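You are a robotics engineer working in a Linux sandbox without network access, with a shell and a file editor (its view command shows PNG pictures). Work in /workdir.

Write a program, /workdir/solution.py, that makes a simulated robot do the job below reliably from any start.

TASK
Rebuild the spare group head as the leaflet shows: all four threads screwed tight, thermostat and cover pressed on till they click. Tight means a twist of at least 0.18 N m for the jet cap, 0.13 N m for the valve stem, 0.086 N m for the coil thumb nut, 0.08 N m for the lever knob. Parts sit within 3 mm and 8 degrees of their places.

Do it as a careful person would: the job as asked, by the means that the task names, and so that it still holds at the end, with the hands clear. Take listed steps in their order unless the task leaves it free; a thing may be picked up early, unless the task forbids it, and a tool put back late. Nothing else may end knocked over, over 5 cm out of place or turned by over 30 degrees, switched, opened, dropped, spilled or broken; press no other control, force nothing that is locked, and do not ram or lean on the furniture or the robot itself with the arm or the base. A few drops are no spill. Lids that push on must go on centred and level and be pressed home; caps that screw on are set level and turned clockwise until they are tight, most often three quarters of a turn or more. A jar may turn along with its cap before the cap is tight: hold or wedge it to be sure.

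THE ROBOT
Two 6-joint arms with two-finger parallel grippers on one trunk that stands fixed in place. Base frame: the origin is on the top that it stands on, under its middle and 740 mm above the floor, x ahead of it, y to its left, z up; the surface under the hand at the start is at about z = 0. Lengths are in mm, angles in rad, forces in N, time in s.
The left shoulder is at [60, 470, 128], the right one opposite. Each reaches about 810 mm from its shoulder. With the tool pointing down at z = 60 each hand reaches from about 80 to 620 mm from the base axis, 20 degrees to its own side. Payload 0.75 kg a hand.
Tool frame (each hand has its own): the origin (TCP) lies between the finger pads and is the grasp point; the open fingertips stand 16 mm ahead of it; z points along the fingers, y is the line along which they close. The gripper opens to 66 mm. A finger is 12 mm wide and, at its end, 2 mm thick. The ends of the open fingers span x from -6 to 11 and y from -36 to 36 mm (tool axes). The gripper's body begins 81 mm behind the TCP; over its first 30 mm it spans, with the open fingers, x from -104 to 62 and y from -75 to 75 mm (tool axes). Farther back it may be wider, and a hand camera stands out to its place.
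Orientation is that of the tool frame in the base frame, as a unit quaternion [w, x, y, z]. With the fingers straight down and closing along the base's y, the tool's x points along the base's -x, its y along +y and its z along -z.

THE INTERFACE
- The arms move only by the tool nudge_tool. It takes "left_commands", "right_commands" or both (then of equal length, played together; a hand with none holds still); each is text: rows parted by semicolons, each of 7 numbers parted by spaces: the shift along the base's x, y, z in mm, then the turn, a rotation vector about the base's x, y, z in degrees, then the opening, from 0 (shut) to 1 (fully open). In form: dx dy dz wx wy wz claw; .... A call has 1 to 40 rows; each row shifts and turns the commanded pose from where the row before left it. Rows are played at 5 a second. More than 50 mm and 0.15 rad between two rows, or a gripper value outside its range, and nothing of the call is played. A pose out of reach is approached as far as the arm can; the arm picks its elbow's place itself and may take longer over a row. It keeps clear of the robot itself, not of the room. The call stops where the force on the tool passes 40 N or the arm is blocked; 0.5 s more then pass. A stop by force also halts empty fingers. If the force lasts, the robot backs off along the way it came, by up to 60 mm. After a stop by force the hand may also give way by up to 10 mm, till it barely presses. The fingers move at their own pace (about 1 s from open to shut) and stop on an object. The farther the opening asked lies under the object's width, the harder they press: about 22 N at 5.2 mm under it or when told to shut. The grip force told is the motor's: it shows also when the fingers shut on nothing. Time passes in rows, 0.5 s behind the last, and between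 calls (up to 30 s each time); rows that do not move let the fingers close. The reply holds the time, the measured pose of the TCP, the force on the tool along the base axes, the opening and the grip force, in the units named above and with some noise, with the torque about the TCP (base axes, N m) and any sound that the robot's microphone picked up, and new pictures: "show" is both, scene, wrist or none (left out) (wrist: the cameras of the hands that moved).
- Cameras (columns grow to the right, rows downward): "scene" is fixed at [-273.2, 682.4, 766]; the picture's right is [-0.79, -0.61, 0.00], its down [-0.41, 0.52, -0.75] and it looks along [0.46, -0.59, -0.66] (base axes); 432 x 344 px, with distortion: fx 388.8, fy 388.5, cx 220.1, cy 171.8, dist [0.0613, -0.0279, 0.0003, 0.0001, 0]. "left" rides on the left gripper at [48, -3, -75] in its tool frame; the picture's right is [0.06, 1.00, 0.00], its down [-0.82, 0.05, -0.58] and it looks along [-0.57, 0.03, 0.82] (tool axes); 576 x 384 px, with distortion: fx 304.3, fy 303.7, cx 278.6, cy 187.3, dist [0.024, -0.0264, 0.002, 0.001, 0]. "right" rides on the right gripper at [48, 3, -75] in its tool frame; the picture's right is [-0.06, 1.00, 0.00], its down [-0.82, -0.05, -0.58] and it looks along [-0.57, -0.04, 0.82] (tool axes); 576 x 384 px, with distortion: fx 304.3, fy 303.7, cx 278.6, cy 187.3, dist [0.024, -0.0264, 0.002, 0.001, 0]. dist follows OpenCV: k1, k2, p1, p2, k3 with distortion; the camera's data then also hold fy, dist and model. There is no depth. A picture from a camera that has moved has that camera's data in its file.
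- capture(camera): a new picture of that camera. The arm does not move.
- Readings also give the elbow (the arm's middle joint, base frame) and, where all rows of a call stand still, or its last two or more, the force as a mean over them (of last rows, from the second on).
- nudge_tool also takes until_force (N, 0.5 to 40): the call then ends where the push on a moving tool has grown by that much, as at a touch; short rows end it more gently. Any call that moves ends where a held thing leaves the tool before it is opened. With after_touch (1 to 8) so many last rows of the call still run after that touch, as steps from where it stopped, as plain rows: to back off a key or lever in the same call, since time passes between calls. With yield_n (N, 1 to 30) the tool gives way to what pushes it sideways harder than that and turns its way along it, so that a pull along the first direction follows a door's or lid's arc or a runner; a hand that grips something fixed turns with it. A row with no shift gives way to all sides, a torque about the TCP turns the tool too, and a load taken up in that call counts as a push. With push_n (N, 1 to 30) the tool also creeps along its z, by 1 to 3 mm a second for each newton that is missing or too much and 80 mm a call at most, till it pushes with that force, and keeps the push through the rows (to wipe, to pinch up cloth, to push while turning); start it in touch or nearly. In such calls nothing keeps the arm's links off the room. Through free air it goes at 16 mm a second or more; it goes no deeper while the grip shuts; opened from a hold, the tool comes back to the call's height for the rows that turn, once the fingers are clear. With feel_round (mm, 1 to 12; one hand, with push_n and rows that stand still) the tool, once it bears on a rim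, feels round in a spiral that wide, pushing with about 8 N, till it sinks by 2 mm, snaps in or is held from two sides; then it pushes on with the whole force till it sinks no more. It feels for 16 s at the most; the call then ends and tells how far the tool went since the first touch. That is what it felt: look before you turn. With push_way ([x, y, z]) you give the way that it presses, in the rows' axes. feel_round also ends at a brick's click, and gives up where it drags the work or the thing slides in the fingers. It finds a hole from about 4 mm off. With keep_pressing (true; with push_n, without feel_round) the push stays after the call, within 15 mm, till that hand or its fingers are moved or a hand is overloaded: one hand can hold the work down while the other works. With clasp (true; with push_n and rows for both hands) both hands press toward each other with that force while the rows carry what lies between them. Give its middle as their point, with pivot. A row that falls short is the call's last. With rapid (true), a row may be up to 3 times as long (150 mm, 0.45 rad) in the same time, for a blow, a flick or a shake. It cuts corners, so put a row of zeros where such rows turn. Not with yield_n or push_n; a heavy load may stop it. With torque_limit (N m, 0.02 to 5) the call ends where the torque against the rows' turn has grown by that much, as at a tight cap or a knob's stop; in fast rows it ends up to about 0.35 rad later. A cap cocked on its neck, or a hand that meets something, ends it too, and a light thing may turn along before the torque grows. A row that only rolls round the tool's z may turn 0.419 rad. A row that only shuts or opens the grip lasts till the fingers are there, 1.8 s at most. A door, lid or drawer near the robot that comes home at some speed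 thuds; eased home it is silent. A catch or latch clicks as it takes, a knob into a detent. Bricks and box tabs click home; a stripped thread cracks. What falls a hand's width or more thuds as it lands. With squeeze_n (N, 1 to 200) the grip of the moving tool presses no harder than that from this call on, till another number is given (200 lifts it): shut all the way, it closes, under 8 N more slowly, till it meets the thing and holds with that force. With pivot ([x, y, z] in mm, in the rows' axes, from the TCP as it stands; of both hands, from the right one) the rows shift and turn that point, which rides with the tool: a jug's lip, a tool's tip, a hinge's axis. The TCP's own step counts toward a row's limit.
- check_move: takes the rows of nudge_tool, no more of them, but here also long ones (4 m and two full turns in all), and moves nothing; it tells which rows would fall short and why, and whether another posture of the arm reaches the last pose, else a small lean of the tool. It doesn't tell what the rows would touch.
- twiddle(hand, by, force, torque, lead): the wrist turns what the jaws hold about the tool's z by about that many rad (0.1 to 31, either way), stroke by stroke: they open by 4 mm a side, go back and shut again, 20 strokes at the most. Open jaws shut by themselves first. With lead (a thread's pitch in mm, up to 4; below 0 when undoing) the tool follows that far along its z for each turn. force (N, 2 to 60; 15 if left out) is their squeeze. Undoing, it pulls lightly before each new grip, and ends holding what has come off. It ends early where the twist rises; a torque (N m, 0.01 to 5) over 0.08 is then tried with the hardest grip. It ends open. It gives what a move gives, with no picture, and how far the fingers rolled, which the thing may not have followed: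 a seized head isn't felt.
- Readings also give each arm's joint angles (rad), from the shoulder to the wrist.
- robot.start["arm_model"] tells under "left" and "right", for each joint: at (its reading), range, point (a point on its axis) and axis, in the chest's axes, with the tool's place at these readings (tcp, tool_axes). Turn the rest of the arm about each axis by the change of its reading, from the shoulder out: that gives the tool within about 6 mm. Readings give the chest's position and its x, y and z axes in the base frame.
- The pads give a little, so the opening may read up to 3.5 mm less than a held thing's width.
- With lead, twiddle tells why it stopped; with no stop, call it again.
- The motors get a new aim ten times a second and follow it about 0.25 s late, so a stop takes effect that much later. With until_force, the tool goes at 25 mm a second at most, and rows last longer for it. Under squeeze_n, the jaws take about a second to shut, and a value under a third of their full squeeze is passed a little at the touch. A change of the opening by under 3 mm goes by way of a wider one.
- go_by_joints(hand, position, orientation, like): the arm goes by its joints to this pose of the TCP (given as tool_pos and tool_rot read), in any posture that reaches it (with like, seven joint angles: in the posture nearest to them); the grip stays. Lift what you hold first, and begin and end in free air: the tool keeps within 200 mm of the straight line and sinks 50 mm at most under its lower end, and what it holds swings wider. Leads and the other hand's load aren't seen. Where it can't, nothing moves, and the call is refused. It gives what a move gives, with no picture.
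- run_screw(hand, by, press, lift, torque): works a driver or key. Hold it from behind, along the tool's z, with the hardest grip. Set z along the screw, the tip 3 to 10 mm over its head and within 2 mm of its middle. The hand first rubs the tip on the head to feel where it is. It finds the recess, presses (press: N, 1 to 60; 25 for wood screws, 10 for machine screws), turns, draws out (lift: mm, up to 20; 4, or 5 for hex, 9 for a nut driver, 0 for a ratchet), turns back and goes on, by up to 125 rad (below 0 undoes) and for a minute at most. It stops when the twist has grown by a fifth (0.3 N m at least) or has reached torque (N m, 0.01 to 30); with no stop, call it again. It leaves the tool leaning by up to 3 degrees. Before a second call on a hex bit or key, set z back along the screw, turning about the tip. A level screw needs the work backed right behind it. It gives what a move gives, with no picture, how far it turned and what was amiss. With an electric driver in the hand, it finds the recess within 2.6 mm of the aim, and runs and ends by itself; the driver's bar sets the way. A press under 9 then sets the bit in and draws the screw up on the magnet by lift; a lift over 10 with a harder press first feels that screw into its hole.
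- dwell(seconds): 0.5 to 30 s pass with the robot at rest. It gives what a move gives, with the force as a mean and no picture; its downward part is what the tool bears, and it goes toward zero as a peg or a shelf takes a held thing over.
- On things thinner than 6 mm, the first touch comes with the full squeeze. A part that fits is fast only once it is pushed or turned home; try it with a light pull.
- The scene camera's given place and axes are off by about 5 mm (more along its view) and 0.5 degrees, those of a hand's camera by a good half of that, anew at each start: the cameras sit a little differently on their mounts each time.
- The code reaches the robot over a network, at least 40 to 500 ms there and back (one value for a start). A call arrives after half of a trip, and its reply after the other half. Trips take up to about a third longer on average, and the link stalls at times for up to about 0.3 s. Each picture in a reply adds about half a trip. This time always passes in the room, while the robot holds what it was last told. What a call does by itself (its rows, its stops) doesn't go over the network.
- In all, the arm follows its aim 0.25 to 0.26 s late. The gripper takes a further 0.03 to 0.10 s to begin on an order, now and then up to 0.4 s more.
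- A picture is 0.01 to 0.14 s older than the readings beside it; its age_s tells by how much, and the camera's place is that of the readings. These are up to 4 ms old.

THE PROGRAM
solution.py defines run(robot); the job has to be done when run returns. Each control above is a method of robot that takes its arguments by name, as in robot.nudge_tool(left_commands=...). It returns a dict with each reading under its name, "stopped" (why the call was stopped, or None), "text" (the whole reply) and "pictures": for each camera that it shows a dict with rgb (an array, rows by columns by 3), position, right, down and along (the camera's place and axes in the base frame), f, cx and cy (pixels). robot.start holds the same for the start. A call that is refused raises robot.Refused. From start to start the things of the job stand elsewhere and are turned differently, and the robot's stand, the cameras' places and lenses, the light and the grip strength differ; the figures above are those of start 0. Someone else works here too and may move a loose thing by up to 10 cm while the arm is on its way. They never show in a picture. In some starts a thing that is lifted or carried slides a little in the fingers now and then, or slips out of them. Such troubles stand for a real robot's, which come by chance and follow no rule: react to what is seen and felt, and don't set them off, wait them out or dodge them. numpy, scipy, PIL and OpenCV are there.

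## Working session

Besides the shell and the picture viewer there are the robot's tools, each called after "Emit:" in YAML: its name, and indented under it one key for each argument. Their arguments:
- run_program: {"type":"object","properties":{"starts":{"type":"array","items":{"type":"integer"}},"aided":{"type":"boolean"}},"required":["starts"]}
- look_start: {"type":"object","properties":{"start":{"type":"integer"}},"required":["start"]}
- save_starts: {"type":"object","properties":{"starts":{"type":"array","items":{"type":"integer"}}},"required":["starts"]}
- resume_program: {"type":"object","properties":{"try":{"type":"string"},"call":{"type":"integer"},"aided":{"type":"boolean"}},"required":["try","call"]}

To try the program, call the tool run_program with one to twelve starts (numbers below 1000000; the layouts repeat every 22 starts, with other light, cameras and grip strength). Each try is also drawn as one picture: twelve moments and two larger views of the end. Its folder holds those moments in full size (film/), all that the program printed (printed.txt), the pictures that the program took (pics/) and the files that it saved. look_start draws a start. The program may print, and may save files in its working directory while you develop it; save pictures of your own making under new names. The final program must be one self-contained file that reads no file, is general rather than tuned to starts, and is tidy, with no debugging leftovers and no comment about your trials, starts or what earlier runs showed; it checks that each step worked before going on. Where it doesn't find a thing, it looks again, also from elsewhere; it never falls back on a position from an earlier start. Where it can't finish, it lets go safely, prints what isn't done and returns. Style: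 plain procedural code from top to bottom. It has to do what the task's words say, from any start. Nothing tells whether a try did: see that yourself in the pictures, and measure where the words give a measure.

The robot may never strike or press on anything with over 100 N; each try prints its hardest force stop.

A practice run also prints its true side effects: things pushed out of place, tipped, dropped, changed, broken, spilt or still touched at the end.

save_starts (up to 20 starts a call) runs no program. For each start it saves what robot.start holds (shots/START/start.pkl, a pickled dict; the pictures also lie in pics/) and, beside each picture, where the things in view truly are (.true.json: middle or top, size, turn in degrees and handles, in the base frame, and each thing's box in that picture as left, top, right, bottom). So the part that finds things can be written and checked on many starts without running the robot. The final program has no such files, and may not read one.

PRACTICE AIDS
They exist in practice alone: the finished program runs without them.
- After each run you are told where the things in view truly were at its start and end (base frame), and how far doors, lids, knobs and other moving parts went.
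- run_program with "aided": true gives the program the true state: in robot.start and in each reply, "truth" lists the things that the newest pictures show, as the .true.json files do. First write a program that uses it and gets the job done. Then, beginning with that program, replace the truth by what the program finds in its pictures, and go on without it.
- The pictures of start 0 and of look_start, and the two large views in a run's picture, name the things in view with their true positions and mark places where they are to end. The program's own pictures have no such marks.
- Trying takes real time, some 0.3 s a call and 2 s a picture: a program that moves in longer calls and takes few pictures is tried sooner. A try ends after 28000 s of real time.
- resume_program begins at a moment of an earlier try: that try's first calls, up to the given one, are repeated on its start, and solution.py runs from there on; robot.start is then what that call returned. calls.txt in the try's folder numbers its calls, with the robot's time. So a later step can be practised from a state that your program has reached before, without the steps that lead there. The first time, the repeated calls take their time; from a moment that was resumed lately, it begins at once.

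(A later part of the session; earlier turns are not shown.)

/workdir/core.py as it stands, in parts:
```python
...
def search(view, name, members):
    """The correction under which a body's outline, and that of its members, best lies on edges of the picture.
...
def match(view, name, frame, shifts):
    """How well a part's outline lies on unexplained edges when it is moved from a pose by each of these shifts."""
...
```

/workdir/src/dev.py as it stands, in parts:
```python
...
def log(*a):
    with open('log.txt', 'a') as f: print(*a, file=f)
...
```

```bash
cd /workdir; cat > dv.sh <<'E'
#!/bin/bash
# recovery view: dv.sh RUN [from] 
sed -n "/${2:-.}/,\$p" /workdir/runs/$1/log.txt | grep -E "^##|^DROP|  SR |grasp|== (set_down|let_goX)|END|Error|   ! .*(force|left the)${3:+|$3}" | sed -E "s/ +/ /g; s/\[ /[/g; s/\.([0-9])[0-9]+([] ])/.\1\2/g; s/ axis \[[^]]*\]//; s/ cpu [0-9]+//" | cut -c1-${W:-175}
E
chmod +x dv.sh; for k in 44 45 46 47; do echo "--- $k"; ./dv.sh 023_start$k; done
```

```text
--- 44
 grasp turn 15 lean 0 checks 9 swing -0
DROP first heater row 9 of 15 from [164.3 67.8 107.9]
## Trouble: dropped on purpose call 19 t59
 SR left first heater [164.3 67.5 62. ] far -> 0.0 at [45.5 17.8 17.2] tilt 96 t83 [('heater cartridge', [123.0, 343.0, 27.0], 0), ('heater cartridge', [147.0, 169.0, 27.0], 0
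 SR left first heater [160. 60. 62.] far -> -0.0 at [151.3 191.3 14.0] tilt 86 t124 [('heater cartridge', [123.0, 343.0, 27.0], 0), ('heater cartridge', [147.0, 169.0, 27.0], 
 SR left first heater [280. 60. 0.] far -> 0.0 at [173.6 4.3 63.1] tilt 0 t159 [('heater cartridge', [123.0, 343.0, 27.0], 0), ('heater cartridge', [147.0, 169.0, 27.0], 0)]
 SR left first heater [173.6 4.2 81.6] near -> -0.1 at [158.8 -6.2 70.7] tilt 7 t196 [('heater cartridge', [123.0, 343.0, 27.0], 0), ('heater cartridge', [147.0, 169.0, 27.0],
 SR left first heater [160. 190. 8.] far -> 0.1 at [143.8 167.2 6.6] tilt 3 t235 [('heater cartridge', [123.0, 343.0, 27.0], 0), ('heater cartridge', [147.0, 169.0, 27.0], 0)]
 SR left first heater [143.0 166.5 25.1] near -> 0.0 at [143.8 167.2 6.5] tilt 3 t282 [('heater cartridge', [123.0, 343.0, 27.0], 0), ('heater cartridge', [147.0, 169.0, 27.0]
 SR left first heater [40. 60. 0.] far -> -0.0 at [-79.7 33.3 -0.5] tilt 79 t319 [('heater cartridge', [123.0, 343.0, 27.0], 0), ('heater cartridge', [147.0, 169.0, 27.0], 0)]
 SR left first heater [160. -70. 8.] far -> -0.1 at [172.6 4.9 57.2] tilt 0 t351 [('heater cartridge', [123.0, 343.0, 27.0], 0), ('heater cartridge', [147.0, 169.0, 27.0], 0)]
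 SR left first heater [280. 190. 8.] far -> -0.0 at [324.3 159.3 15. ] tilt 93 t388 [('heater cartridge', [123.0, 343.0, 27.0], 0), ('heater cartridge', [147.0, 169.0, 27.0], 
 SR left first heater [40. 190. 8.] far -> -0.0 at [-104.3 254.5 17.3] tilt 100 t431 [('heater cartridge', [123.0, 343.0, 27.0], 0), ('heater cartridge', [147.0, 169.0, 27.0],
 SR left first heater [280. -70. 0.] far -> -0.1 at [-104.3 254.5 17.3] tilt 100 t431 [('heater cartridge', [123.0, 343.0, 27.0], 0), ('heater cartridge', [147.0, 169.0, 27.0]
 SR left first heater [40. -70. 0.] far -> 0.0 at [175.1 4.6 63.1] tilt 0 t459 [('heater cartridge', [123.0, 343.0, 27.0], 0), ('heater cartridge', [147.0, 169.0, 27.0], 0)]
 SR left first heater [175.1 4.5 81.6] near -> -0.1 at [174.9 4.7 63.5 ] tilt 2 t482 [('heater cartridge', [123.0, 343.0, 27.0], 0), ('heater cartridge', [147.0, 169.0, 27.0],
 SR left first heater [160. 320. 8.] far -> -0.1 at [173.9 218.0 18.8] tilt 2 t519 [('heater cartridge', [123.0, 343.0, 27.0], 0), ('heater cartridge', [147.0, 169.0, 27.0], 0
 SR right first heater [160. -200. 0.] far -> -0.0 at [98.3 -95.6 13.4] tilt 4 t559 [('heater cartridge', [123.0, 343.0, 27.0], 0), ('heater cartridge', [147.0, 169.0, 27.0], 
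 SR left first heater [280. 320. 8.] far -> -0.0 at [119.0 288.0 7.8] tilt 1 t599 [('heater cartridge', [123.0, 343.0, 27.0], 0), ('heater cartridge', [147.0, 169.0, 27.0], 0)
 SR left first heater [40. 320. 8.] far -> -0.0 at [123.3 290.6 11.0] tilt 4 t641 [('heater cartridge', [123.0, 343.0, 27.0], 0), ('heater cartridge', [147.0, 169.0, 27.0], 0)
 SR right first heater [280. -200. 0.] far -> -0.0 at [327.0 -175.4 15.3] tilt 96 t682 [('heater cartridge', [123.0, 343.0, 27.0], 0), ('heater cartridge', [147.0, 169.0, 27.0
 SR right first heater [40. -200. 0.] far -> -0.0 at [-68.8 -111.2 14.8] tilt 89 t717 [('heater cartridge', [123.0, 343.0, 27.0], 0), ('heater cartridge', [147.0, 169.0, 27.0]
 SR left first heater [160. 450. 0.] far -> -0.0 at [171.5 578.2 8.2 ] tilt 98 t759 [('heater cartridge', [123.0, 343.0, 27.0], 0), ('heater cartridge', [147.0, 169.0, 27.0], 
 SR right first heater [160. -330. 0.] far -> -0.0 at [282.4 -339.3 -0.5] tilt 1 t798 [('heater cartridge', [123.0, 343.0, 27.0], 0), ('heater cartridge', [147.0, 169.0, 27.0]
 SR left first heater [280. 450. 0.] far -> -0.0 at [261. 370.1 16.5] tilt 94 t833 [('heater cartridge', [123.0, 343.0, 27.0], 0), ('heater cartridge', [147.0, 169.0, 27.0], 0
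 SR left first heater [40. 450. 0.] far -> -0.1 at [261. 370.1 16.5] tilt 94 t833 [('heater cartridge', [123.0, 343.0, 27.0], 0), ('heater cartridge', [147.0, 169.0, 27.0], 0)
 SR right first heater [280. -330. 0.] far -> -0.0 at [250.1 -348.3 4.8] tilt 92 t875 [('heater cartridge', [123.0, 343.0, 27.0], 0), ('heater cartridge', [147.0, 169.0, 27.0]
 SR right first heater [40. -330. 0.] far -> -0.0 at [9.7 -346.2 6.2 ] tilt 93 t913 [('heater cartridge', [123.0, 343.0, 27.0], 0), ('heater cartridge', [147.0, 169.0, 27.0], 
 SR left first heater [143.3 166.5 25.0] near -> 0.1 at [144.1 167.8 6.7] tilt 2 t952 [('heater cartridge', [123.0, 343.0, 27.0], 0), ('heater cartridge', [147.0, 169.0, 27.0]
 grasp turn 15 lean 12 checks 74 swing -0
## DONE first heater t998
 grasp turn 45 lean 0 checks 1 swing -0
DROP thermostat row 4 of 15 from [113.2 144.5 123.2]
## Trouble: dropped on purpose call 130 t1019
 SR left thermostat [113.2 144.3 0. ] far -> 0.3 at [118.4 188.3 26.9] tilt 179 t1044 [('safety thermostat', [122.0, 190.0, 18.0], 0)]
 SR left thermostat [118.6 188.2 16.7] near -> 0.2 at [118.7 188.2 8.0] tilt 0 t1087 [('safety thermostat', [122.0, 190.0, 18.0], 0)]
 grasp turn 45 lean 0 checks 7 swing -0
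 grasp turn 30 lean 0 checks 1 swing 0
## DONE thermostat t1246
 grasp turn 15 lean 0 checks 1 swing -0
DROP probe row 7 of 12 from [104.5 79.2 106.1]
## Trouble: dropped on purpose call 238 t1267
 SR left probe [104.4 78.9 8. ] far -> 0.1 at [66.5 108.2 7.0] tilt 93 t1290 [('temperature probe', [84.0, 123.0, 7.0], 90)]
 SR left probe [79.7 121.6 6.1] near -> 0.1 at [68.5 106.4 9.1] tilt 95 t1331 [('temperature probe', [84.0, 123.0, 7.0], 90)]
 grasp turn -165 lean 50 checks 7 swing -120
## DONE probe t1380
END calls 267 clock 1385.1.243576429
--- 45
 grasp turn -15 lean 0 checks 9 swing 0
DROP valve stem row 6 of 10 from [131.0 75. 120.3]
## Trouble: dropped on purpose call 19 t61
 SR left valve stem [131.0 74.8 62. ] far -> 0.2 at [92.4 137.0 13.3] tilt 82 t86 [('valve stem', [115.0, 111.0, 18.0], 81)]
 SR left valve stem [106.7 111.3 17.6] near -> 0.3 at [94.6 137.2 12.3] tilt 79 t135 [('valve stem', [115.0, 111.0, 18.0], 81)]
 grasp none left 6
 grasp turn 3 lean 75 checks 1 swing 31
== set_down left valve stem call 35 t 169
 SR left valve stem [249.5 302.9 8. ] far -> 0.2 at [262.9 329.5 24.3 ] tilt 99 t200 [('valve stem', [252.0, 306.0, 19.0], 100)]
 SR left valve stem [248.0 304.1 19.7] near -> 0.3 at [263.2 329.8 24.0] tilt 99 t245 [('valve stem', [252.0, 306.0, 19.0], 100)]
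 grasp none left 6
 grasp turn -180 lean 90 checks 1 swing 25
== set_down left valve stem call 54 t 284
 SR left valve stem [250.1 304.1 8. ] far -> 0.2 at [262.4 327.9 24.0] tilt 99 t312 [('valve stem', [252.0, 303.0, 19.0], 100)]
 SR left valve stem [247.6 302.4 19.4] near -> 0.3 at [262.5 327.7 23.9] tilt 99 t357 [('valve stem', [252.0, 303.0, 19.0], 100)]
 grasp none left 6
 grasp turn -180 lean 90 checks 1 swing 26
== set_down left valve stem call 72 t 395
 SR left valve stem [249.9 305.0 8. ] far -> 0.2 at [265.6 326.4 23.8] tilt 99 t422 [('valve stem', [254.0, 303.0, 19.0], 100)]
 SR left valve stem [249.9 301.6 19.4] near -> 0.3 at [265.6 326.6 23.9] tilt 99 t468 [('valve stem', [254.0, 303.0, 19.0], 100)]
 grasp none left 6
 grasp turn -180 lean 90 checks 1 swing 28
== set_down left valve stem call 90 t 507
 ! 92 nudge_tool {} stopped in row 1 (left hand): the held thing left the tool; the commanded pose is now the measured one | 
## Trouble: it slipped out of the fingers call 92 t510
## Unfinished: the valve stem does not go into its place call 92 t510
 grasp turn 0 lean 0 checks 1 swing 0
## Trouble: the coil is not where it was call 97 t520
 SR left coil [186.9 333.1 8. ] far -> 0.4 at [168.8 309.3 7.9] tilt 0 t544 [('solenoid coil', [172.0, 309.0, 24.0], 0)]
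 SR left coil [168.6 309.3 23.8] near -> 0.3 at [168.5 309.1 8.2] tilt 0 t598 [('solenoid coil', [172.0, 309.0, 24.0], 0)]
 grasp turn 0 lean 0 checks 7 swing 0
DROP coil row 7 of 13 from [142.0 132.7 132.0]
## Trouble: dropped on purpose call 119 t647
 SR left coil [142.0 132.6 0. ] far -> 0.3 at [156.8 239.3 7.6] tilt 0 t672 [('solenoid coil', [162.0, 238.0, 24.0], 0)]
 SR left coil [156.7 239.4 23.5] near -> 0.3 at [156.8 239.1 7.9] tilt 0 t726 [('solenoid coil', [162.0, 238.0, 24.0], 0)]
 grasp turn 90 lean 0 checks 7 swing -0
## Trouble: the coil does not show in its place call 148 t780
 SR left coil [133.1 61.1 62. ] far -> 0.3 at [139.4 14.3 77.0] tilt 90 t810 [('solenoid coil', [145.0, 29.0, 77.0], 90)]
 SR left coil [137.1 29.9 77.0] near -> 0.3 at [134.9 45.6 77.4] tilt 90 t864 [('solenoid coil', [145.0, 29.0, 77.0], 90)]
 grasp none left 6
 grasp turn 180 lean 90 checks 1 swing 9
== set_down left coil call 164 t 902
 ! 171 nudge_tool {} stopped in row 3 (left hand): the force on the tool passed its limit at 41 N (the readings are from after the stop); the commanded pose is now the measure
 SR left coil [250.6 300.9 8. ] far -> -0.0 at [361.7 238.9 10.5] tilt 85 t935 [('solenoid coil', [255.0, 301.0, 44.0], 108)]
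 SR left coil [280. 320. 8.] far -> -0.1 at [288.9 370.9 31.3] tilt 88 t988 [('solenoid coil', [255.0, 301.0, 44.0], 108)]
 SR left coil [160. 320. 8.] far -> -0.0 at [232.9 298.0 28.0] tilt 86 t1043 [('solenoid coil', [255.0, 301.0, 44.0], 108)]
 SR left coil [280. 190. 8.] far -> 0.0 at [346.6 207.7 15.9] tilt 92 t1097 [('solenoid coil', [255.0, 301.0, 44.0], 108)]
 SR left coil [346.9 223.5 15.4] near -> -0.0 at [327.5 227.6 17.3] tilt 80 t1143 [('solenoid coil', [255.0, 301.0, 44.0], 108)]
 SR left coil [160. 190. 8.] far -> -0.1 at [130.2 59.5 80.2 ] tilt 1 t1180 [('solenoid coil', [255.0, 301.0, 44.0], 108)]
 SR left coil [280. 450. 0.] far -> -0.0 at [264.9 354.9 21.9] tilt 88 t1229 [('solenoid coil', [255.0, 301.0, 44.0], 108)]
 SR left coil [160. 450. 0.] far -> -0.1 at [196.3 360.3 28.6] tilt 85 t1283 [('solenoid coil', [255.0, 301.0, 44.0], 108)]
 SR left coil [40. 320. 8.] far -> 0.0 at [-64.7 252.6 28.8] tilt 92 t1332 [('solenoid coil', [255.0, 301.0, 44.0], 108)]
 SR left coil [40. 190. 8.] far -> 0.0 at [-81.8 131.3 21.2] tilt 91 t1385 [('solenoid coil', [255.0, 301.0, 44.0], 108)]
 SR left coil [280. 60. 0.] far -> -0.0 at [351.6 71.4 24.7] tilt 70 t1430 [('solenoid coil', [255.0, 301.0, 44.0], 108)]
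 SR left coil [160. 60. 62.] far -> -0.1 at [28.8 5.6 14.5] tilt 93 t1481 [('solenoid coil', [255.0, 301.0, 44.0], 108)]
 SR left coil [40. 450. 0.] far -> -0.1 at [28.8 5.6 14.5] tilt 93 t1481 [('solenoid coil', [255.0, 301.0, 44.0], 108)]
 SR left coil [40. 60. 0.] far -> -0.0 at [-23.7 36.7 26.8] tilt 91 t1533 [('solenoid coil', [255.0, 301.0, 44.0], 108)]
 SR left coil [280. -70. 0.] far -> -0.1 at [-23.7 36.7 26.8] tilt 91 t1533 [('solenoid coil', [255.0, 301.0, 44.0], 108)]
 SR left coil [160. -70. 8.] far -> -0.1 at [188.1 -51.2 28.8 ] tilt 92 t1578 [('solenoid coil', [255.0, 301.0, 44.0], 108)]
 SR left coil [40. -70. 0.] far -> 0.0 at [134.5 60.3 80.4] tilt 0 t1616 [('solenoid coil', [255.0, 301.0, 44.0], 108)]
 SR left coil [134.5 60.2 96.2] near -> -0.2 at [134.3 59.4 80.3] tilt 1 t1654 [('solenoid coil', [255.0, 301.0, 44.0], 108)]
 SR right coil [280. -200. 0.] far -> -0.0 at [358. -156.9 14.7] tilt 87 t1696 [('solenoid coil', [255.0, 301.0, 44.0], 108)]
 SR right coil [160. -200. 0.] far -> -0.1 at [91.9 -88.1 29.5] tilt 93 t1748 [('solenoid coil', [255.0, 301.0, 44.0], 108)]
 SR right coil [40. -200. 0.] far -> -0.1 at [132.8 -118.9 17.6] tilt 92 t1799 [('solenoid coil', [255.0, 301.0, 44.0], 108)]
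 SR right coil [280. -330. 0.] far -> -0.0 at [263.6 -353.3 16.2] tilt 88 t1853 [('solenoid coil', [255.0, 301.0, 44.0], 108)]
 SR right coil [160. -330. 0.] far -> -0.1 at [245.1 -323.1 3.8] tilt 1 t1905 [('solenoid coil', [255.0, 301.0, 44.0], 108)]
 SR right coil [40. -330. 0.] far -> -0.1 at [-3.7 -331.0 10.7] tilt 89 t1958 [('solenoid coil', [255.0, 301.0, 44.0], 108)]
 SR left coil [343.0 230.0 20.0] near -> -0.1 at [321.7 230.5 38.0] tilt 77 t2011 [('solenoid coil', [255.0, 301.0, 44.0], 108)]
## Unfinished: the coil is nowhere to be seen call 253 t2011
 grasp turn 15 lean 0 checks 70 swing 0
DROP washer row 7 of 12 from [143.7 102.0 141.0]
## Trouble: dropped on purpose call 275 t2070
 SR left washer [143.7 102.1 8. ] far -> 0.0 at [167.8 206.6 14.4] tilt 16 t2095 [('thick washer', [172.0, 205.0, 15.0], 35)]
 SR left washer [167.4 206.3 16.3] near -> 0.2 at [169.8 207.1 13.7] tilt 33 t2136 [('thick washer', [172.0, 205.0, 15.0], 35)]
 grasp turn -2 lean 22 checks 7 swing 0
## Trouble: the washer does not show in its place call 301 t2187
 SR left washer [136.0 60.6 62. ] far -> 0.3 at [135.9 60.7 74.9] tilt 1 t2212 [('thick washer', [140.0, 59.0, 76.0], 0)]
 SR left washer [135.9 60.7 76.9] near -> 0.2 at [135.5 60.8 75.1] tilt 3 t2250 [('thick washer', [140.0, 59.0, 76.0], 0)]
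 grasp turn 0 lean 0 checks 7 swing -0
## Trouble: the washer does not show in its place call 330 t2302
 SR left washer [135.4 59.7 62. ] far -> 0.2 at [135. 59.4 75.1] tilt 2 t2328 [('thick washer', [139.0, 58.0, 76.0], 0)]
 SR left washer [135.0 59.5 77.1] near -> 0.2 at [135.0 59.6 75.0] tilt 2 t2368 [('thick washer', [139.0, 58.0, 76.0], 0)]
 grasp turn 30 lean 0 checks 7 swing 0
 grasp turn -15 lean 0 checks 1 swing -0
## Trouble: the washer does not show in its place call 378 t2458
## Unfinished: the washer does not go into its place call 378 t2458
END calls 383 clock 2467.8.405818987
--- 46
 grasp turn -165 lean 0 checks 9 swing -0
DROP jacket row 7 of 15 from [191.4 -110.3 134.4]
## Trouble: dropped on purpose call 20 t58
 SR right jacket [191.1 -110.1 0. ] far -> 0.1 at [168.1 -222.7 6.1] tilt 1 t81 [('chrome jacket', [170.0, -221.0, 48.0], 0)]
 SR right jacket [167.6 -222.7 46.1] near -> 0.2 at [168.2 -221.7 7.3] tilt 1 t125 [('chrome jacket', [170.0, -221.0, 48.0], 0)]
 grasp turn -165 lean 0 checks 7 swing 0
## DONE jacket t176
 grasp turn 15 lean 12 checks 1 swing 0
DROP lever knob row 14 of 19 from [177.6 -72.1 153.3]
## Trouble: dropped on purpose call 61 t204
 SR left lever knob [177.3 -72.4 8. ] far -> 0.0 at [286.6 -98.1 18.9] tilt 89 t211 []
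 SR left lever knob [160. -70. 8.] far -> 0.0 at [38.6 -127.1 12.6] tilt 90 t220 []
 SR left lever knob [280. -70. 0.] far -> -0.1 at [38.6 -127.1 12.6] tilt 90 t220 []
 SR right lever knob [160. -200. 0.] far -> -0.0 at [117.4 -90.6 8.9] tilt 1 t247 []
 SR left lever knob [160. 60. 62.] far -> 0.0 at [139.6 166.9 21.4] tilt 90 t290 []
 SR left lever knob [40. -70. 0.] far -> 0.0 at [178.0 -71.9 95.8] tilt 0 t319 []
 SR left lever knob [178.0 -71.9 114.8] near -> -0.1 at [178.0 -71.9 95.8] tilt 0 t319 []
 SR right lever knob [280. -200. 0.] far -> -0.0 at [371.2 -200.9 21.6] tilt 89 t348 []
 SR left lever knob [280. 60. 0.] far -> 0.0 at [178.2 -72.1 95.8] tilt 0 t385 []
 SR left lever knob [178.2 -72.1 114.8] near -> -0.1 at [178.2 -72.1 95.8] tilt 0 t385 []
 SR right lever knob [40. -200. 0.] far -> 0.0 at [178.0 -72.0 95.9] tilt 0 t425 []
 SR right lever knob [178.0 -72.1 114.9] near -> -0.1 at [166.9 -83.1 26.6] tilt 103 t467 []
 SR left lever knob [40. 60. 0.] far -> 0.0 at [178.3 -72.0 95.8] tilt 0 t508 []
 SR left lever knob [178.4 -72.0 114.8] near -> -0.1 at [178.3 -72.0 95.8] tilt 0 t508 []
 SR right lever knob [160. -330. 0.] far -> -0.0 at [116.1 -399.5 6.3] tilt 89 t548 []
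 SR left lever knob [160. 190. 8.] far -> -0.1 at [253.5 206.3 6.0] tilt 1 t586 []
 SR right lever knob [280. -330. 0.] far -> -0.0 at [282.7 -345.1 0.4] tilt 85 t628 []
 SR left lever knob [280. 190. 8.] far -> 0.0 at [362.3 115.7 13.6] tilt 87 t666 []
 SR right lever knob [40. -330. 0.] far -> -0.0 at [-14.9 -344.1 11.5] tilt 101 t708 []
 SR left lever knob [40. 190. 8.] far -> -0.0 at [98.3 81.3 29.3] tilt 94 t746 []
 SR left lever knob [160. 320. 8.] far -> -0.1 at [146.6 454.3 4.0] tilt 73 t783 []
 SR left lever knob [280. 320. 8.] far -> -0.1 at [254.9 207.7 8.8] tilt 0 t823 []
 SR left lever knob [40. 320. 8.] far -> -0.0 at [-80.3 320.3 9.5] tilt 94 t866 []
 SR left lever knob [160. 450. 0.] far -> -0.0 at [147.2 574. 7.9] tilt 87 t908 []
 SR left lever knob [280. 450. 0.] far -> -0.0 at [181.7 521.6 21.2] tilt 88 t943 []
 SR left lever knob [40. 450. 0.] far -> -0.1 at [181.7 521.6 21.2] tilt 88 t943 []
 SR right lever knob [165.5 -64.6 22.3] near -> -0.1 at [163.3 -33.8 39.0] tilt 78 t985 []
## Unfinished: the lever knob is nowhere to be seen call 142 t985
 grasp turn 165 lean 12 checks 65 swing -0
DROP cover row 5 of 16 from [69.3 -173.5 150.4]
## Trouble: dropped on purpose call 155 t1025
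 SR right cover [69.5 -172.5 0. ] far -> 0.3 at [42.3 -230.7 9.7] tilt 1 t1047 []
 SR right cover [42.2 -230.5 26.7] near -> 0.3 at [42.8 -231.4 12.4] tilt 0 t1088 []
 grasp turn 150 lean 12 checks 7 swing -0
## DONE cover t1139
END calls 188 clock 1144.5.986940244
--- 47
 grasp turn 15 lean 18 checks 9 swing 60
DROP jet cap row 4 of 19 from [79.0 303.9 120.1]
## Trouble: dropped on purpose call 20 t60
 SR left jet cap [78.9 303.6 8. ] far -> 0.3 at [79.5 345.5 8.3] tilt 0 t84 [('jet cap', [79.0, 347.0, 23.0], 0)]
 SR left jet cap [79.6 345.4 23.3] near -> 0.3 at [79.8 345.6 8.0] tilt 1 t131 [('jet cap', [79.0, 347.0, 23.0], 0)]
 grasp turn 15 lean 24 checks 15 swing 60
## DONE jet cap t259
 grasp turn 60 lean 0 checks 1 swing 0
DROP valve stem row 5 of 10 from [131.1 100.8 121.2]
## Trouble: dropped on purpose call 105 t280
 SR left valve stem [131.2 100.6 8. ] far -> 0.2 at [70.7 182.3 8.3] tilt 0 t306 [('valve stem', [70.0, 184.0, 38.0], 0)]
 SR left valve stem [70.8 182.5 38.1] near -> 0.2 at [70.1 182.6 7.7] tilt 0 t353 [('valve stem', [70.0, 184.0, 38.0], 0)]
 grasp turn 60 lean 0 checks 7 swing 0
## DONE valve stem t491
 grasp turn 30 lean 0 checks 1 swing 0
DROP thumb nut row 5 of 11 from [171.5 138.8 148.3]
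## Trouble: dropped on purpose call 197 t514
 SR left thumb nut [171.6 138.7 0. ] far -> 0.3 at [189.7 210.5 8.0] tilt 1 t539 []
 SR left thumb nut [189.7 210.5 13.3] near -> 0.3 at [189.5 210.4 8.1] tilt 0 t583 []
 grasp turn 30 lean 0 checks 7 swing -0
## DONE thumb nut t752
END calls 306 clock 755.2.261111059
```

```bash
cd /workdir; cat > dv.py <<'E'
import re,sys,numpy as np
for run in sys.argv[1:]:
    print('---',run); out=[]; miss=0
    for l in open('runs/%s/log.txt'%run):
        m=re.match(r'  SR (\w)\w+ ([a-z ]+) \[(.*?)\] (\w+) -> (\S+) at \[(.*?)\] tilt (\d+) axis \[(.*?)\] t(\d+) cpu \d+ (.*)',l)
        if m:
            h,n,c,k,q,p,t,ax,T,tr=m.groups(); p=np.array(p.split(),float); tr=eval(tr); q=float(q)
            if q<=.03 and k=='far': miss+=1; continue
            b=min(tr,key=lambda x:np.linalg.norm(x[1]-p)) if tr else None
            out.append('%s%s %s %.2f %s/%s%s'%('(%d miss) '%miss if miss else '',h,k,q,p.round().astype(int).tolist(),t,' T%s/%s'%([int(x) for x in b[1]],b[2]) if b and (k=='near' or 0) else '')); miss=0
        elif l.startswith('DROP'): out.append('DROP '+l.split('row')[1].split('from')[0].strip())
        elif l.startswith('  grasp'): out.append('g'+re.sub(r'turn |lean |checks |swing ','',l[7:].strip()))
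        elif l.startswith('== set_down'): out.append('SETDOWN')
        elif l.startswith('   !') and ('force on' in l): out.append('FORCE '+re.search(r'at (\d+) N',l).group(1))
        elif l.startswith('##') and 'on purpose' not in l or 'Error' in l:
            out.append(l[3:].strip().replace('Trouble: ',''))
            if 'DONE' in l or 'Unfinished' in l: print(' ',' | '.join(out).replace(', ',',')); out=[]; miss=0
    if out: print(' ',' | '.join(out))
E
python3 dv.py 023_start{48,49,50,51,52,53,54,55}
```

```text
--- 023_start48
  g15 0 9 -0 | DROP 4 of 17 | l far 0.27 [12,239,15]/12 | l near 0.32 [12,239,16]/13 T[12,242,18]/13 | g123 0 7 -0 | DONE jet seal t179
  g-30 0 1 -0 | DROP 8 of 20 | l far 0.23 [40,234,8]/1 | l near 0.30 [40,234,7]/0 T[40,236,19]/0 | g90 0 7 -0 | DONE jet t334
  g-15 12 1 120 | DROP 11 of 28 | l far 0.24 [52,248,8]/1 | l near 0.22 [52,248,7]/1 T[52,250,16]/0 | g45 0 7 -0 | DONE strainer t482
--- 023_start49
  g60 0 9 0 | DROP 3 of 15 | l far 0.21 [1,196,14]/6 | l near 0.26 [1,196,14]/2 T[8,195,17]/0 | g60 0 7 -0 | DONE valve seal t163
  g15 0 1 -0 | DROP 6 of 16 | (2 miss) l far 0.19 [71,275,7]/0 | l near 0.23 [70,274,8]/0 T[77,273,25]/0 | g15 0 13 -0 | DONE plunger t395
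  g30 0 1 -0 | DROP 8 of 13 | (1 miss) l near 0.03 [171,38,75]/5 T[109,160,7]/0 | l far 0.05 [170,37,73]/3 | l near 0.06 [171,38,75]/5 T[109,160,7]/0 | l far 0.14 [102,162,0]/1 | l near 0.09 [103,162,-1]/7 T[109,160,7]/0 | (1 miss) l near 0.03 [170,38,75]/4 T[109,160,7]/0 | l far 0.04 [170,39,74]/2 | l near 0.02 [169,38,76]/1 T[109,160,7]/0 | (1 miss) l far 0.12 [101,164,1]/5 | l near 0.15 [102,162,-1]/4 T[109,160,7]/0 | g0 0 41 0 | DONE spring t888
--- 023_start50
  g30 0 9 -0 | DROP 9 of 14 | (2 miss) l far 0.13 [144,158,7]/64 | l near 0.21 [141,156,4]/54 T[145,142,14]/55 | g179 50 13 -90 | DONE first heater t276
  g45 0 1 -0 | DROP 9 of 14 | l far 0.27 [100,93,63]/0 | l near 0.25 [99,93,63]/1 T[108,93,72]/0 | g-15 0 7 0 | DONE thermostat t421
  g15 0 1 0 | DROP 6 of 11 | l far 0.19 [116,192,17]/95 | l near 0.16 [115,193,15]/90 T[107,180,15]/90 | gnone left 6 | g-180 120 1 65 | SETDOWN | l far 0.17 [232,296,11]/87 | l near 0.24 [233,294,14]/91 T[250,310,14]/90 | g1 45 7 -30 | DONE probe t689
--- 023_start51
  g60 0 9 -0 | DROP 4 of 11 | l far 0.33 [70,190,8]/0 | l near 0.27 [70,190,7]/0 T[68,191,38]/0 | g60 0 7 0 | DONE valve stem t251
  g0 0 1 -0 | DROP 13 of 17 | (2 miss) l far 0.04 [353,134,28]/90 | l near -0.02 [360,144,21]/34 T[190,210,14]/0 | (2 miss) l far 0.30 [157,296,22]/90 | l near 0.30 [157,296,23]/90 T[160,280,23]/90 | g0 45 26 90 | DONE coil t667
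  g0 0 1 -0 | DROP 9 of 13 | l far 0.35 [174,138,0]/1 | l near 0.35 [174,138,1]/2 T[172,137,2]/180 | g135 18 7 -0 | it slipped out of the fingers  call 174 t780 | l far 0.07 [146,153,8]/8 | l near 0.19 [147,159,5]/29 T[145,156,7]/31 | g-135 24 7 -120 | DONE washer t907
--- 023_start52
  g180 0 9 -0 | DROP 10 of 14 | l far 0.05 [194,-127,9]/6 | l near -0.15 [194,-127,9]/6 T[196,-129,64]/18 | (21 miss) l near -0.15 [295,344,63]/83 T[196,-129,64]/18 | Unfinished: the jacket is nowhere to be seen  call 92 t840
  g90 22 56 -90 | DROP 11 of 20 | l far 0.12 [179,85,13]/93 | l near 0.18 [179,85,8]/84 | g-165 50 7 -60 | the lever knob does not show in its place  call 135 t1015 | (4 miss) l far 0.07 [-39,36,12]/89 | l near -0.15 [-39,36,12]/89 | (2 miss) r far 0.05 [161,-96,96]/0 | r near -0.08 [133,-109,23]/97 | l far 0.05 [161,-96,96]/0 | l near -0.15 [161,-96,96]/0 | (1 miss) l near -0.15 [161,-97,98]/1 | (12 miss) r near -0.12 [162,-96,97]/1 | Unfinished: the lever knob is nowhere to be seen  call 215 t1787
  g180 0 71 0 | DROP 5 of 14 | r far 0.22 [71,-213,8]/1 | r near 0.26 [71,-213,11]/1 | g180 12 7 0 | DONE cover t1947
--- 023_start53
  g15 18 10 60 | DROP 15 of 22 | l far 0.15 [147,128,13]/90 | l near 0.26 [148,128,13]/90 T[160,138,14]/90 | g-164 50 7 -90 | DONE jet cap t260
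  g-15 0 1 0 | DROP 3 of 11 | l far 0.22 [68,187,8]/0 | l near 0.18 [68,187,7]/0 T[68,189,38]/0 | g-15 0 7 0 | DONE valve stem t465
  g15 0 1 -0 | DROP 7 of 12 | l far 0.23 [165,111,10]/1 | l near 0.28 [165,111,11]/2 | g-30 22 7 -0 | DONE thumb nut t711
--- 023_start54
  g15 0 9 -0 | DROP 6 of 17 | l far 0.24 [25,206,7]/3 | l near 0.43 [26,206,7]/1 T[29,207,10]/0 | g-45 24 8 150 | DONE jet seal t192
  g-30 0 1 0 | DROP 5 of 19 | l far 0.05 [-73,307,5]/91 | l near 0.15 [-73,309,4]/89 T[-59,309,5]/90 | gnone left 8 | g-148 90 1 -120 | SETDOWN | l far 0.08 [254,318,13]/97 | l near 0.06 [254,319,12]/90 T[252,308,13]/90 | l far 0.06 [254,318,13]/97 | l near 0.08 [254,319,12]/89 T[252,308,13]/90 | l far 0.04 [254,318,12]/91 | l near 0.06 [254,319,12]/86 T[252,308,13]/90 | (6 miss) l far 0.05 [153,-24,63]/0 | l near -0.14 [153,-25,59]/2 T[252,308,13]/90 | (2 miss) l far 0.05 [153,-23,63]/0 | l near -0.14 [153,-23,61]/1 T[252,308,13]/90 | (2 miss) l far 0.05 [154,-23,63]/0 | l near -0.13 [153,-24,60]/2 T[252,308,13]/90 | (4 miss) r far 0.05 [105,-233,10]/93 | r near -0.09 [108,-231,14]/70 T[69,346,23]/0 | (1 miss) l near 0.07 [254,319,12]/89 T[252,308,13]/90 | g-147 50 86 -120 | DONE jet t1690
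  g-15 18 1 120 | the strainer is not where it was  call 206 t1699 | l far 0.19 [14,317,22]/178 | l near 0.21 [14,317,22]/179 T[18,317,16]/0 | gnone left 6 | g-150 150 1 -144 | SETDOWN | DROP 7 of 21 | (1 miss) l far 0.06 [52,319,14]/84 | l near 0.02 [52,320,15]/91 T[58,312,16]/89 | (10 miss) l far 0.05 [152,-23,74]/0 | l near 0.00 [152,-23,63]/2 T[58,312,16]/89 | (1 miss) l far 0.05 [-65,-12,7]/88 | l near -0.15 [-65,-12,7]/88 T[58,312,16]/89 | (4 miss) r near -0.02 [333,-157,23]/82 T[58,312,16]/89 | (3 miss) r near -0.11 [290,-352,1]/76 T[58,312,16]/89 | l near 0.00 [52,319,14]/85 T[58,312,16]/89 | Unfinished: the strainer is nowhere to be seen  call 316 t2662
--- 023_start55
  g60 0 9 -0 | DROP 9 of 13 | l far 0.41 [134,86,62]/1 | l near 0.38 [134,86,61]/0 T[135,90,64]/0 | g90 12 7 -0 | DONE valve seal t162
  g15 0 1 -0 | DROP 10 of 15 | l far 0.24 [242,130,6]/90 | l near 0.18 [243,130,5]/90 T[228,135,6]/90 | gnone left 6 | g-180 105 1 29 | SETDOWN | (1 miss) l far 0.21 [237,289,14]/90 | l near 0.25 [237,288,14]/90 T[251,302,14]/90 | g-180 50 10 -30 | DONE plunger t455
  g15 0 1 -0 | DROP 6 of 11 | l far 0.05 [156,73,74]/5 | l near -0.18 [153,71,91]/2 T[108,210,13]/90 | l far 0.05 [155,73,77]/2 | l near 0.05 [157,72,74]/7 T[108,210,13]/90 | l far 0.05 [154,73,74]/1 | l near -0.14 [167,81,61]/87 T[108,210,13]/90 | l far 0.05 [154,73,88]/0 | l near 0.04 [156,74,76]/4 T[108,210,13]/90 | l far 0.05 [154,73,88]/0 | l near 0.01 [156,73,76]/3 T[108,210,13]/90 | l far 0.06 [333,121,12]/90 | l near -0.01 [325,117,17]/69 T[108,210,13]/90 | (1 miss) l far 0.05 [154,73,88]/0 | l near 0.04 [156,73,76]/4 T[108,210,13]/90 | l far 0.05 [-60,-24,11]/85 | l near -0.15 [-60,-24,11]/85 T[108,210,13]/90 | (13 miss) l near 0.04 [156,72,74]/4 T[108,210,13]/90 | g60 0 91 0 | g-30 0 1 -0 | g-37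 0 1 -0 | the spring is not where it was  call 247 t1441 | l far 0.05 [156,74,75]/5 | l near -0.11 [168,76,62]/88 T[108,210,13]/90 | (1 miss) l near 0.03 [154,75,75]/4 T[108,210,13]/90 | l far 0.09 [100,205,13]/94 | l near 0.01 [111,201,6]/91 T[108,210,13]/90 | l far 0.05 [154,73,88]/0 | l near 0.02 [155,75,75]/5 T[108,210,13]/90 | l far 0.06 [332,134,12]/88 | l near 0.06 [332,138,22]/37 T[108,210,13]/90 | l far 0.05 [154,73,88]/0 | l near 0.05 [155,75,75]/6 T[108,210,13]/90 | l far 0.05 [154,73,88]/0 | l near 0.02 [154,74,76]/4 T[108,210,13]/90 | l far 0.05 [155,73,76]/1 | l near 0.03 [155,73,76]/1 T[108,210,13]/90 | l far 0.06 [-58,-37,12]/94 | l near -0.15 [-58,-37,12]/94 T[108,210,13]/90 | (8 miss) l near 0.06 [162,554,4]/85 T[108,210,13]/90 | (5 miss) l near 0.02 [162,554,3]/91 T[108,210,13]/90 | Unfinished: the spring is nowhere to be seen  call 358 t2358
```

```bash
cd /workdir && cat show.py | head -40; grep -H "left the tool" runs/0{17,18,22,23}_start*/log.txt | sed -E 's/runs\///; s/\/log.txt//; s/nudge_tool.*stopped in//; s/\(.*//' | tr '\n' ';'; echo; for r in 54 55 44 49; do grep -n -E "LOOK|SR " runs/023_start$r/log.txt | awk '/LOOK/{l=$3} /SR/{print l, $0}' | grep near | sed -E 's/ +/ /g' | cut -c1-100 | head -5; done
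```

```text
import sys,pickle
from dimfit import *
def load(run,n):
    d=pickle.load(open('runs/%s/look%03d.pkl'%(run,n),'rb')); d['view']['seen']=d['seen']; return d
if __name__=='__main__':
    run=sys.argv[1]; r,s,cols=map(int,sys.argv[2].split(',')); ims=[]
    for a in sys.argv[3:]:
        n,*nm=a.split(':'); d=load(run,int(n)); P=d['poses']; nm=nm[0].replace('_',' ') if nm else d['part']; v=d['view']
        if r==0: ims.append(draw(v,s)); continue
        T=inv(P[v['hand']+' camera'])@P[nm]; ims.append(crop(v,T,[0,0,50 if nm=='head' else 8],r,s))
        cv2.putText(ims[-1],a,(5,20),0,.6,(0,255,255),2)
    mont(ims,cols,'v/a.png')
017_start0:   ! 33  row 10 ;017_start5:   ! 203  row 13 ;018_start6:   ! 567  row 2 ;022_start13:   ! 351  row 8 ;022_start13:   ! 403  row 11 ;022_start14:   ! 525  row 10 ;022_start15:   ! 549  row 9 ;022_start18:   ! 194  row 10 ;022_start5:   ! 280  row 19 ;022_start5:   ! 328  row 3 ;022_start5:   ! 343  row 4 ;022_start5:   ! 389  row 4 ;022_start5:   ! 404  row 3 ;022_start5:   ! 419  row 3 ;022_start5:   ! 455  row 3 ;022_start5:   ! 487  row 4 ;022_start8:   ! 104  row 19 ;023_start45:   ! 92  row 1 ;023_start51:   ! 174  row 12 ;
23 85: SR left jet seal [ 25.18 206.51 8.8 ] near -> 0.43 at [ 25.6 206.47 7.41] tilt 1 axis [-0.02 
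40 174: SR left jet [-62.73 307.92 4.58] near -> 0.15 at [-73.07 308.63 4.16] tilt 89 axis [ 1. -0.0
53 233: SR left jet [247.95 309.36 11.75] near -> 0.06 at [254.13 318.55 12.06] tilt 90 axis [-0.5 -
65 271: SR left jet [247.81 309.82 11.47] near -> 0.08 at [254.39 318.71 11.88] tilt 89 axis [-0.51 
77 310: SR left jet [249.61 308.76 11.41] near -> 0.06 at [254.5 318.85 11.64] tilt 86 axis [-0.51 -
23 84: SR left valve seal [133.67 85.74 64.21] near -> 0.38 at [133.63 86.06 61.34] tilt 0 axis [-0.
40 171: SR left plunger [226.05 130.4 5.49] near -> 0.18 at [243.15 130.18 5.28] tilt 90 axis [-1. 0
59 247: SR left plunger [250.41 298.46 13.68] near -> 0.25 at [237.42 288.5 13.95] tilt 90 axis [ 0.
76 333: SR left spring [155.77 72.87 80.38] near -> -0.18 at [153.02 71.48 91.26] tilt 2 axis [-0.02
88 368: SR left spring [155.07 72.75 83.32] near -> 0.05 at [157.08 71.97 73.84] tilt 7 axis [-0.11 
35 121: SR left first heater [173.69 4.28 81.61] near -> -0.19 at [158.83 -6.29 70.79] tilt 7 axis [
47 158: SR left first heater [143.08 166.5 25.14] near -> 0.09 at [143.82 167.25 6.56] tilt 3 axis [
79 264: SR left first heater [175.15 4.58 81.65] near -> -0.14 at [174.91 4.77 63.5 ] tilt 2 axis [ 
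151 484: SR left first heater [143.32 166.57 25.04] near -> 0.12 at [144.12 167.83 6.79] tilt 2 axis
168 572: SR left thermostat [118.61 188.2 16.72] near -> 0.28 at [118.72 188.22 8.04] tilt 0 axis [0
23 84: SR left valve seal [ 0.31 195.93 16.29] near -> 0.26 at [ 0.64 196.06 14.45] tilt 2 axis [-0.
52 215: SR left plunger [ 70.64 274.74 22.92] near -> 0.23 at [ 70.16 274.38 8.12] tilt 0 axis [-0. 
71 312: SR left spring [169.7 38.07 81.43] near -> 0.03 at [171.01 37.98 74.94] tilt 5 axis [-0.09 0
83 346: SR left spring [169.48 36.99 79.43] near -> 0.06 at [170.81 38.48 74.9 ] tilt 5 axis [-0.08 
95 384: SR left spring [101.62 161.75 6.68] near -> 0.09 at [102.77 161.62 -0.92] tilt 7 axis [-0.05
```

```bash
cd /workdir && cat olook.py; cat t4.py | head -30; sed -n 1,60p ofind.py
```

```text
# offline harness on look pickles: every body is a root with a fixed pose
import pickle,glob,re,sys,numpy as np,core
from core import *
np.set_printoptions(suppress=True,precision=2,linewidth=200)
def _where(n): return np.eye(4) if n is None else BODIES[n]['pose']
def _dep(n):
    r=np.zeros((6,len(STATE['cov'])))
    if n is not None and BODIES[n]['at'] is not None: r[:,BODIES[n]['at']]=adjoint(_where(n))
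    return r
def _correct(ch):
    for b in BODIES.values():
        if b['at'] is not None: b['pose']=b['pose']@pose(*ch[b['at']].reshape(2,3))
core.where=_where; core.dependence=_dep; core.correct=_correct; where=_where
def load(f):
    D=pickle.load(open(f,'rb')); BODIES.clear(); ARMS.clear(); STATE.update(cov=np.zeros((6,6)),random=np.random.default_rng(0))
    for n,p in D['poses'].items(): BODIES[n]=dict(pose=p,parent=D['parents'][n],at=None,shapes=PARTS[n]['shapes'] if n in PARTS else dict(head=HEAD,mat=MAT).get(n,[]))
    h=D['view']['hand']
    for s in HANDS: ARMS[s]=dict(opening=D['opening'] if s==h else 66,offsets=0)
    return D,make_view(h,D['view'])
def free(n,frame,dev,axes=None):
    for b in BODIES.values(): b['at']=None
    BODIES[n].update(at=slice(0,6),pose=frame); STATE['cov']=np.eye(6)*1e-8
    loosen(n,dev,np.eye(4) if axes is None else inv(frame)@axes)
def looks(run):
    for d in sorted(glob.glob('runs/%s_start*'%run)):
        step=None
        for l in open(d+'/log.txt'):
            m=re.match(r'== (\w+) (?:left |right )?([a-z ]+?)  call',l)
            if m: step=m.groups(); k=0
            m=re.match(r' LOOK (\d+)',l)
            if m and step: yield d,step,k,d+'/look%03d.pkl'%int(m.group(1)); k+=1
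import ofind,core,glob,sys,cProfile,pstats
from core import *
def tile(view,n,r=42,s=4):
    own=checked_edges(view,[n]); u,v=(own['spots'].min(0)+own['spots'].max(0))/2; u,v=int(u),int(v)
    im=cv2.copyMakeBorder(view['rgb'][...,::-1],r,r,r,r,0); im=cv2.resize(im[v:v+2*r,u:u+2*r],(270,270),interpolation=cv2.INTER_CUBIC); s=135/r
    for p,g in zip(own['spots'],own['gain']): cv2.circle(im,tuple(((p-(u-r,v-r)+.5)*s).astype(int)),1,(0,255,0) if g>0 else (255,0,255),-1)
    return im
cols=[]; pr=cProfile.Profile()
for pat in sys.argv[1:]:
    k,w=pat.split(':'); D=ofind.load(glob.glob('runs/*_start%s/drop_*%s*.pkl'%(k,w))[-1]); n=D['name']; V=[]; ref=core.refine
    def refine(name,views,*a): V[:]=views; return ref(name,views,*a)
    core.refine=refine; ofind.feed(D['near']); pr.enable(); q=search_round(D['hand'],n,np.array(D['truth']['centre'],float),True); pr.disable(); core.refine=ref
    col=[]
    for v in V: ARMS[D['hand']]['angles']=v['angles']; col.append(tile(v,n,30+int(TOP[n]*.5)))
    cols.append(np.vstack(col)); print(pat,round(q,2),ofind.err(D))
cv2.imwrite('v/a.png',np.hstack(cols))
pstats.Stats(pr).sort_stats('cumtime').print_stats(14)
# offline check of search_round on the dropped parts
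import sys,glob,pickle,copy,time,numpy as np
import core; from core import *
np.set_printoptions(suppress=True,precision=0,linewidth=200)
def load(p):
    D=pickle.load(open(p,'rb')); cov,arms,bodies=copy.deepcopy(D['state'])
    STATE.update(cov=cov,random=np.random.default_rng(0),strayed=set(),heard=[],clicked=set()); ARMS.clear(); ARMS.update(arms); BODIES.clear(); BODIES.update(bodies)
    for n,b in BODIES.items():
        if n in PARTS and b['shapes']: b['shapes']=PARTS[n]['shapes']
    return D
def feed(replies):
    def lookouts(*a):
        for r in replies: take_readings(r); yield
    core.lookouts=lookouts
def err(D):
    n=D['name']; f=where(n); t=D['truth']; a=tilt(f)/DEG; b=t['tilt']
    if PARTS[n].get('alike'): a=min(a,180-a); b=min(b,180-b)
    return norm(middle_of(n)-t['centre']),a-b
if __name__=='__main__':
  files=sorted(glob.glob('runs/021_start*/drop_*.pkl'),key=lambda p:p.split('/')[-1])
  i,m=map(int,sys.argv[1:3]); ref=core.refine
  if sys.argv[3:]==['odd']: files=[p for p in files if load(p).get('truth',{}).get('tilt',0)>3]
  elif sys.argv[3:]: files=[p for p in files if any(a in p for a in sys.argv[3:])]
  for p in files[i::m]:
    D=load(p); n=D['name']; out=[]; t0=time.process_time(); centre=np.array(D['spot'],float)
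    if 'truth' not in D: continue
    for kind in('far','near'):
        if not D[kind]: continue
        R=[]
        def refine(name,*a): q=ref(name,*a); R.append((q,*err(D))); return q
        core.refine=refine; feed(D[kind]); q=search_round(D['hand'],n,centre,kind=='near')
        good=[r[0] for r in R if r[1]<14 and abs(r[2])<15]; bad=[r[0] for r in R if r[1]>18 or abs(r[2])>25]
        out.append('%s T%3d F%3d '%(kind,100*max(good,default=-.99),100*max(bad,default=-.99))+'e%3.0f %3.0f'%err(D)+' %2.0fs'%(time.process_time()-t0)); t0=time.process_time()
        centre=middle_of(n) if err(D)[0]<20 else np.array(D['truth']['centre'],float)
    print('%-13s %s t%3s'%(n,p[14:16],D['truth']['tilt']),*out,flush=True)
```

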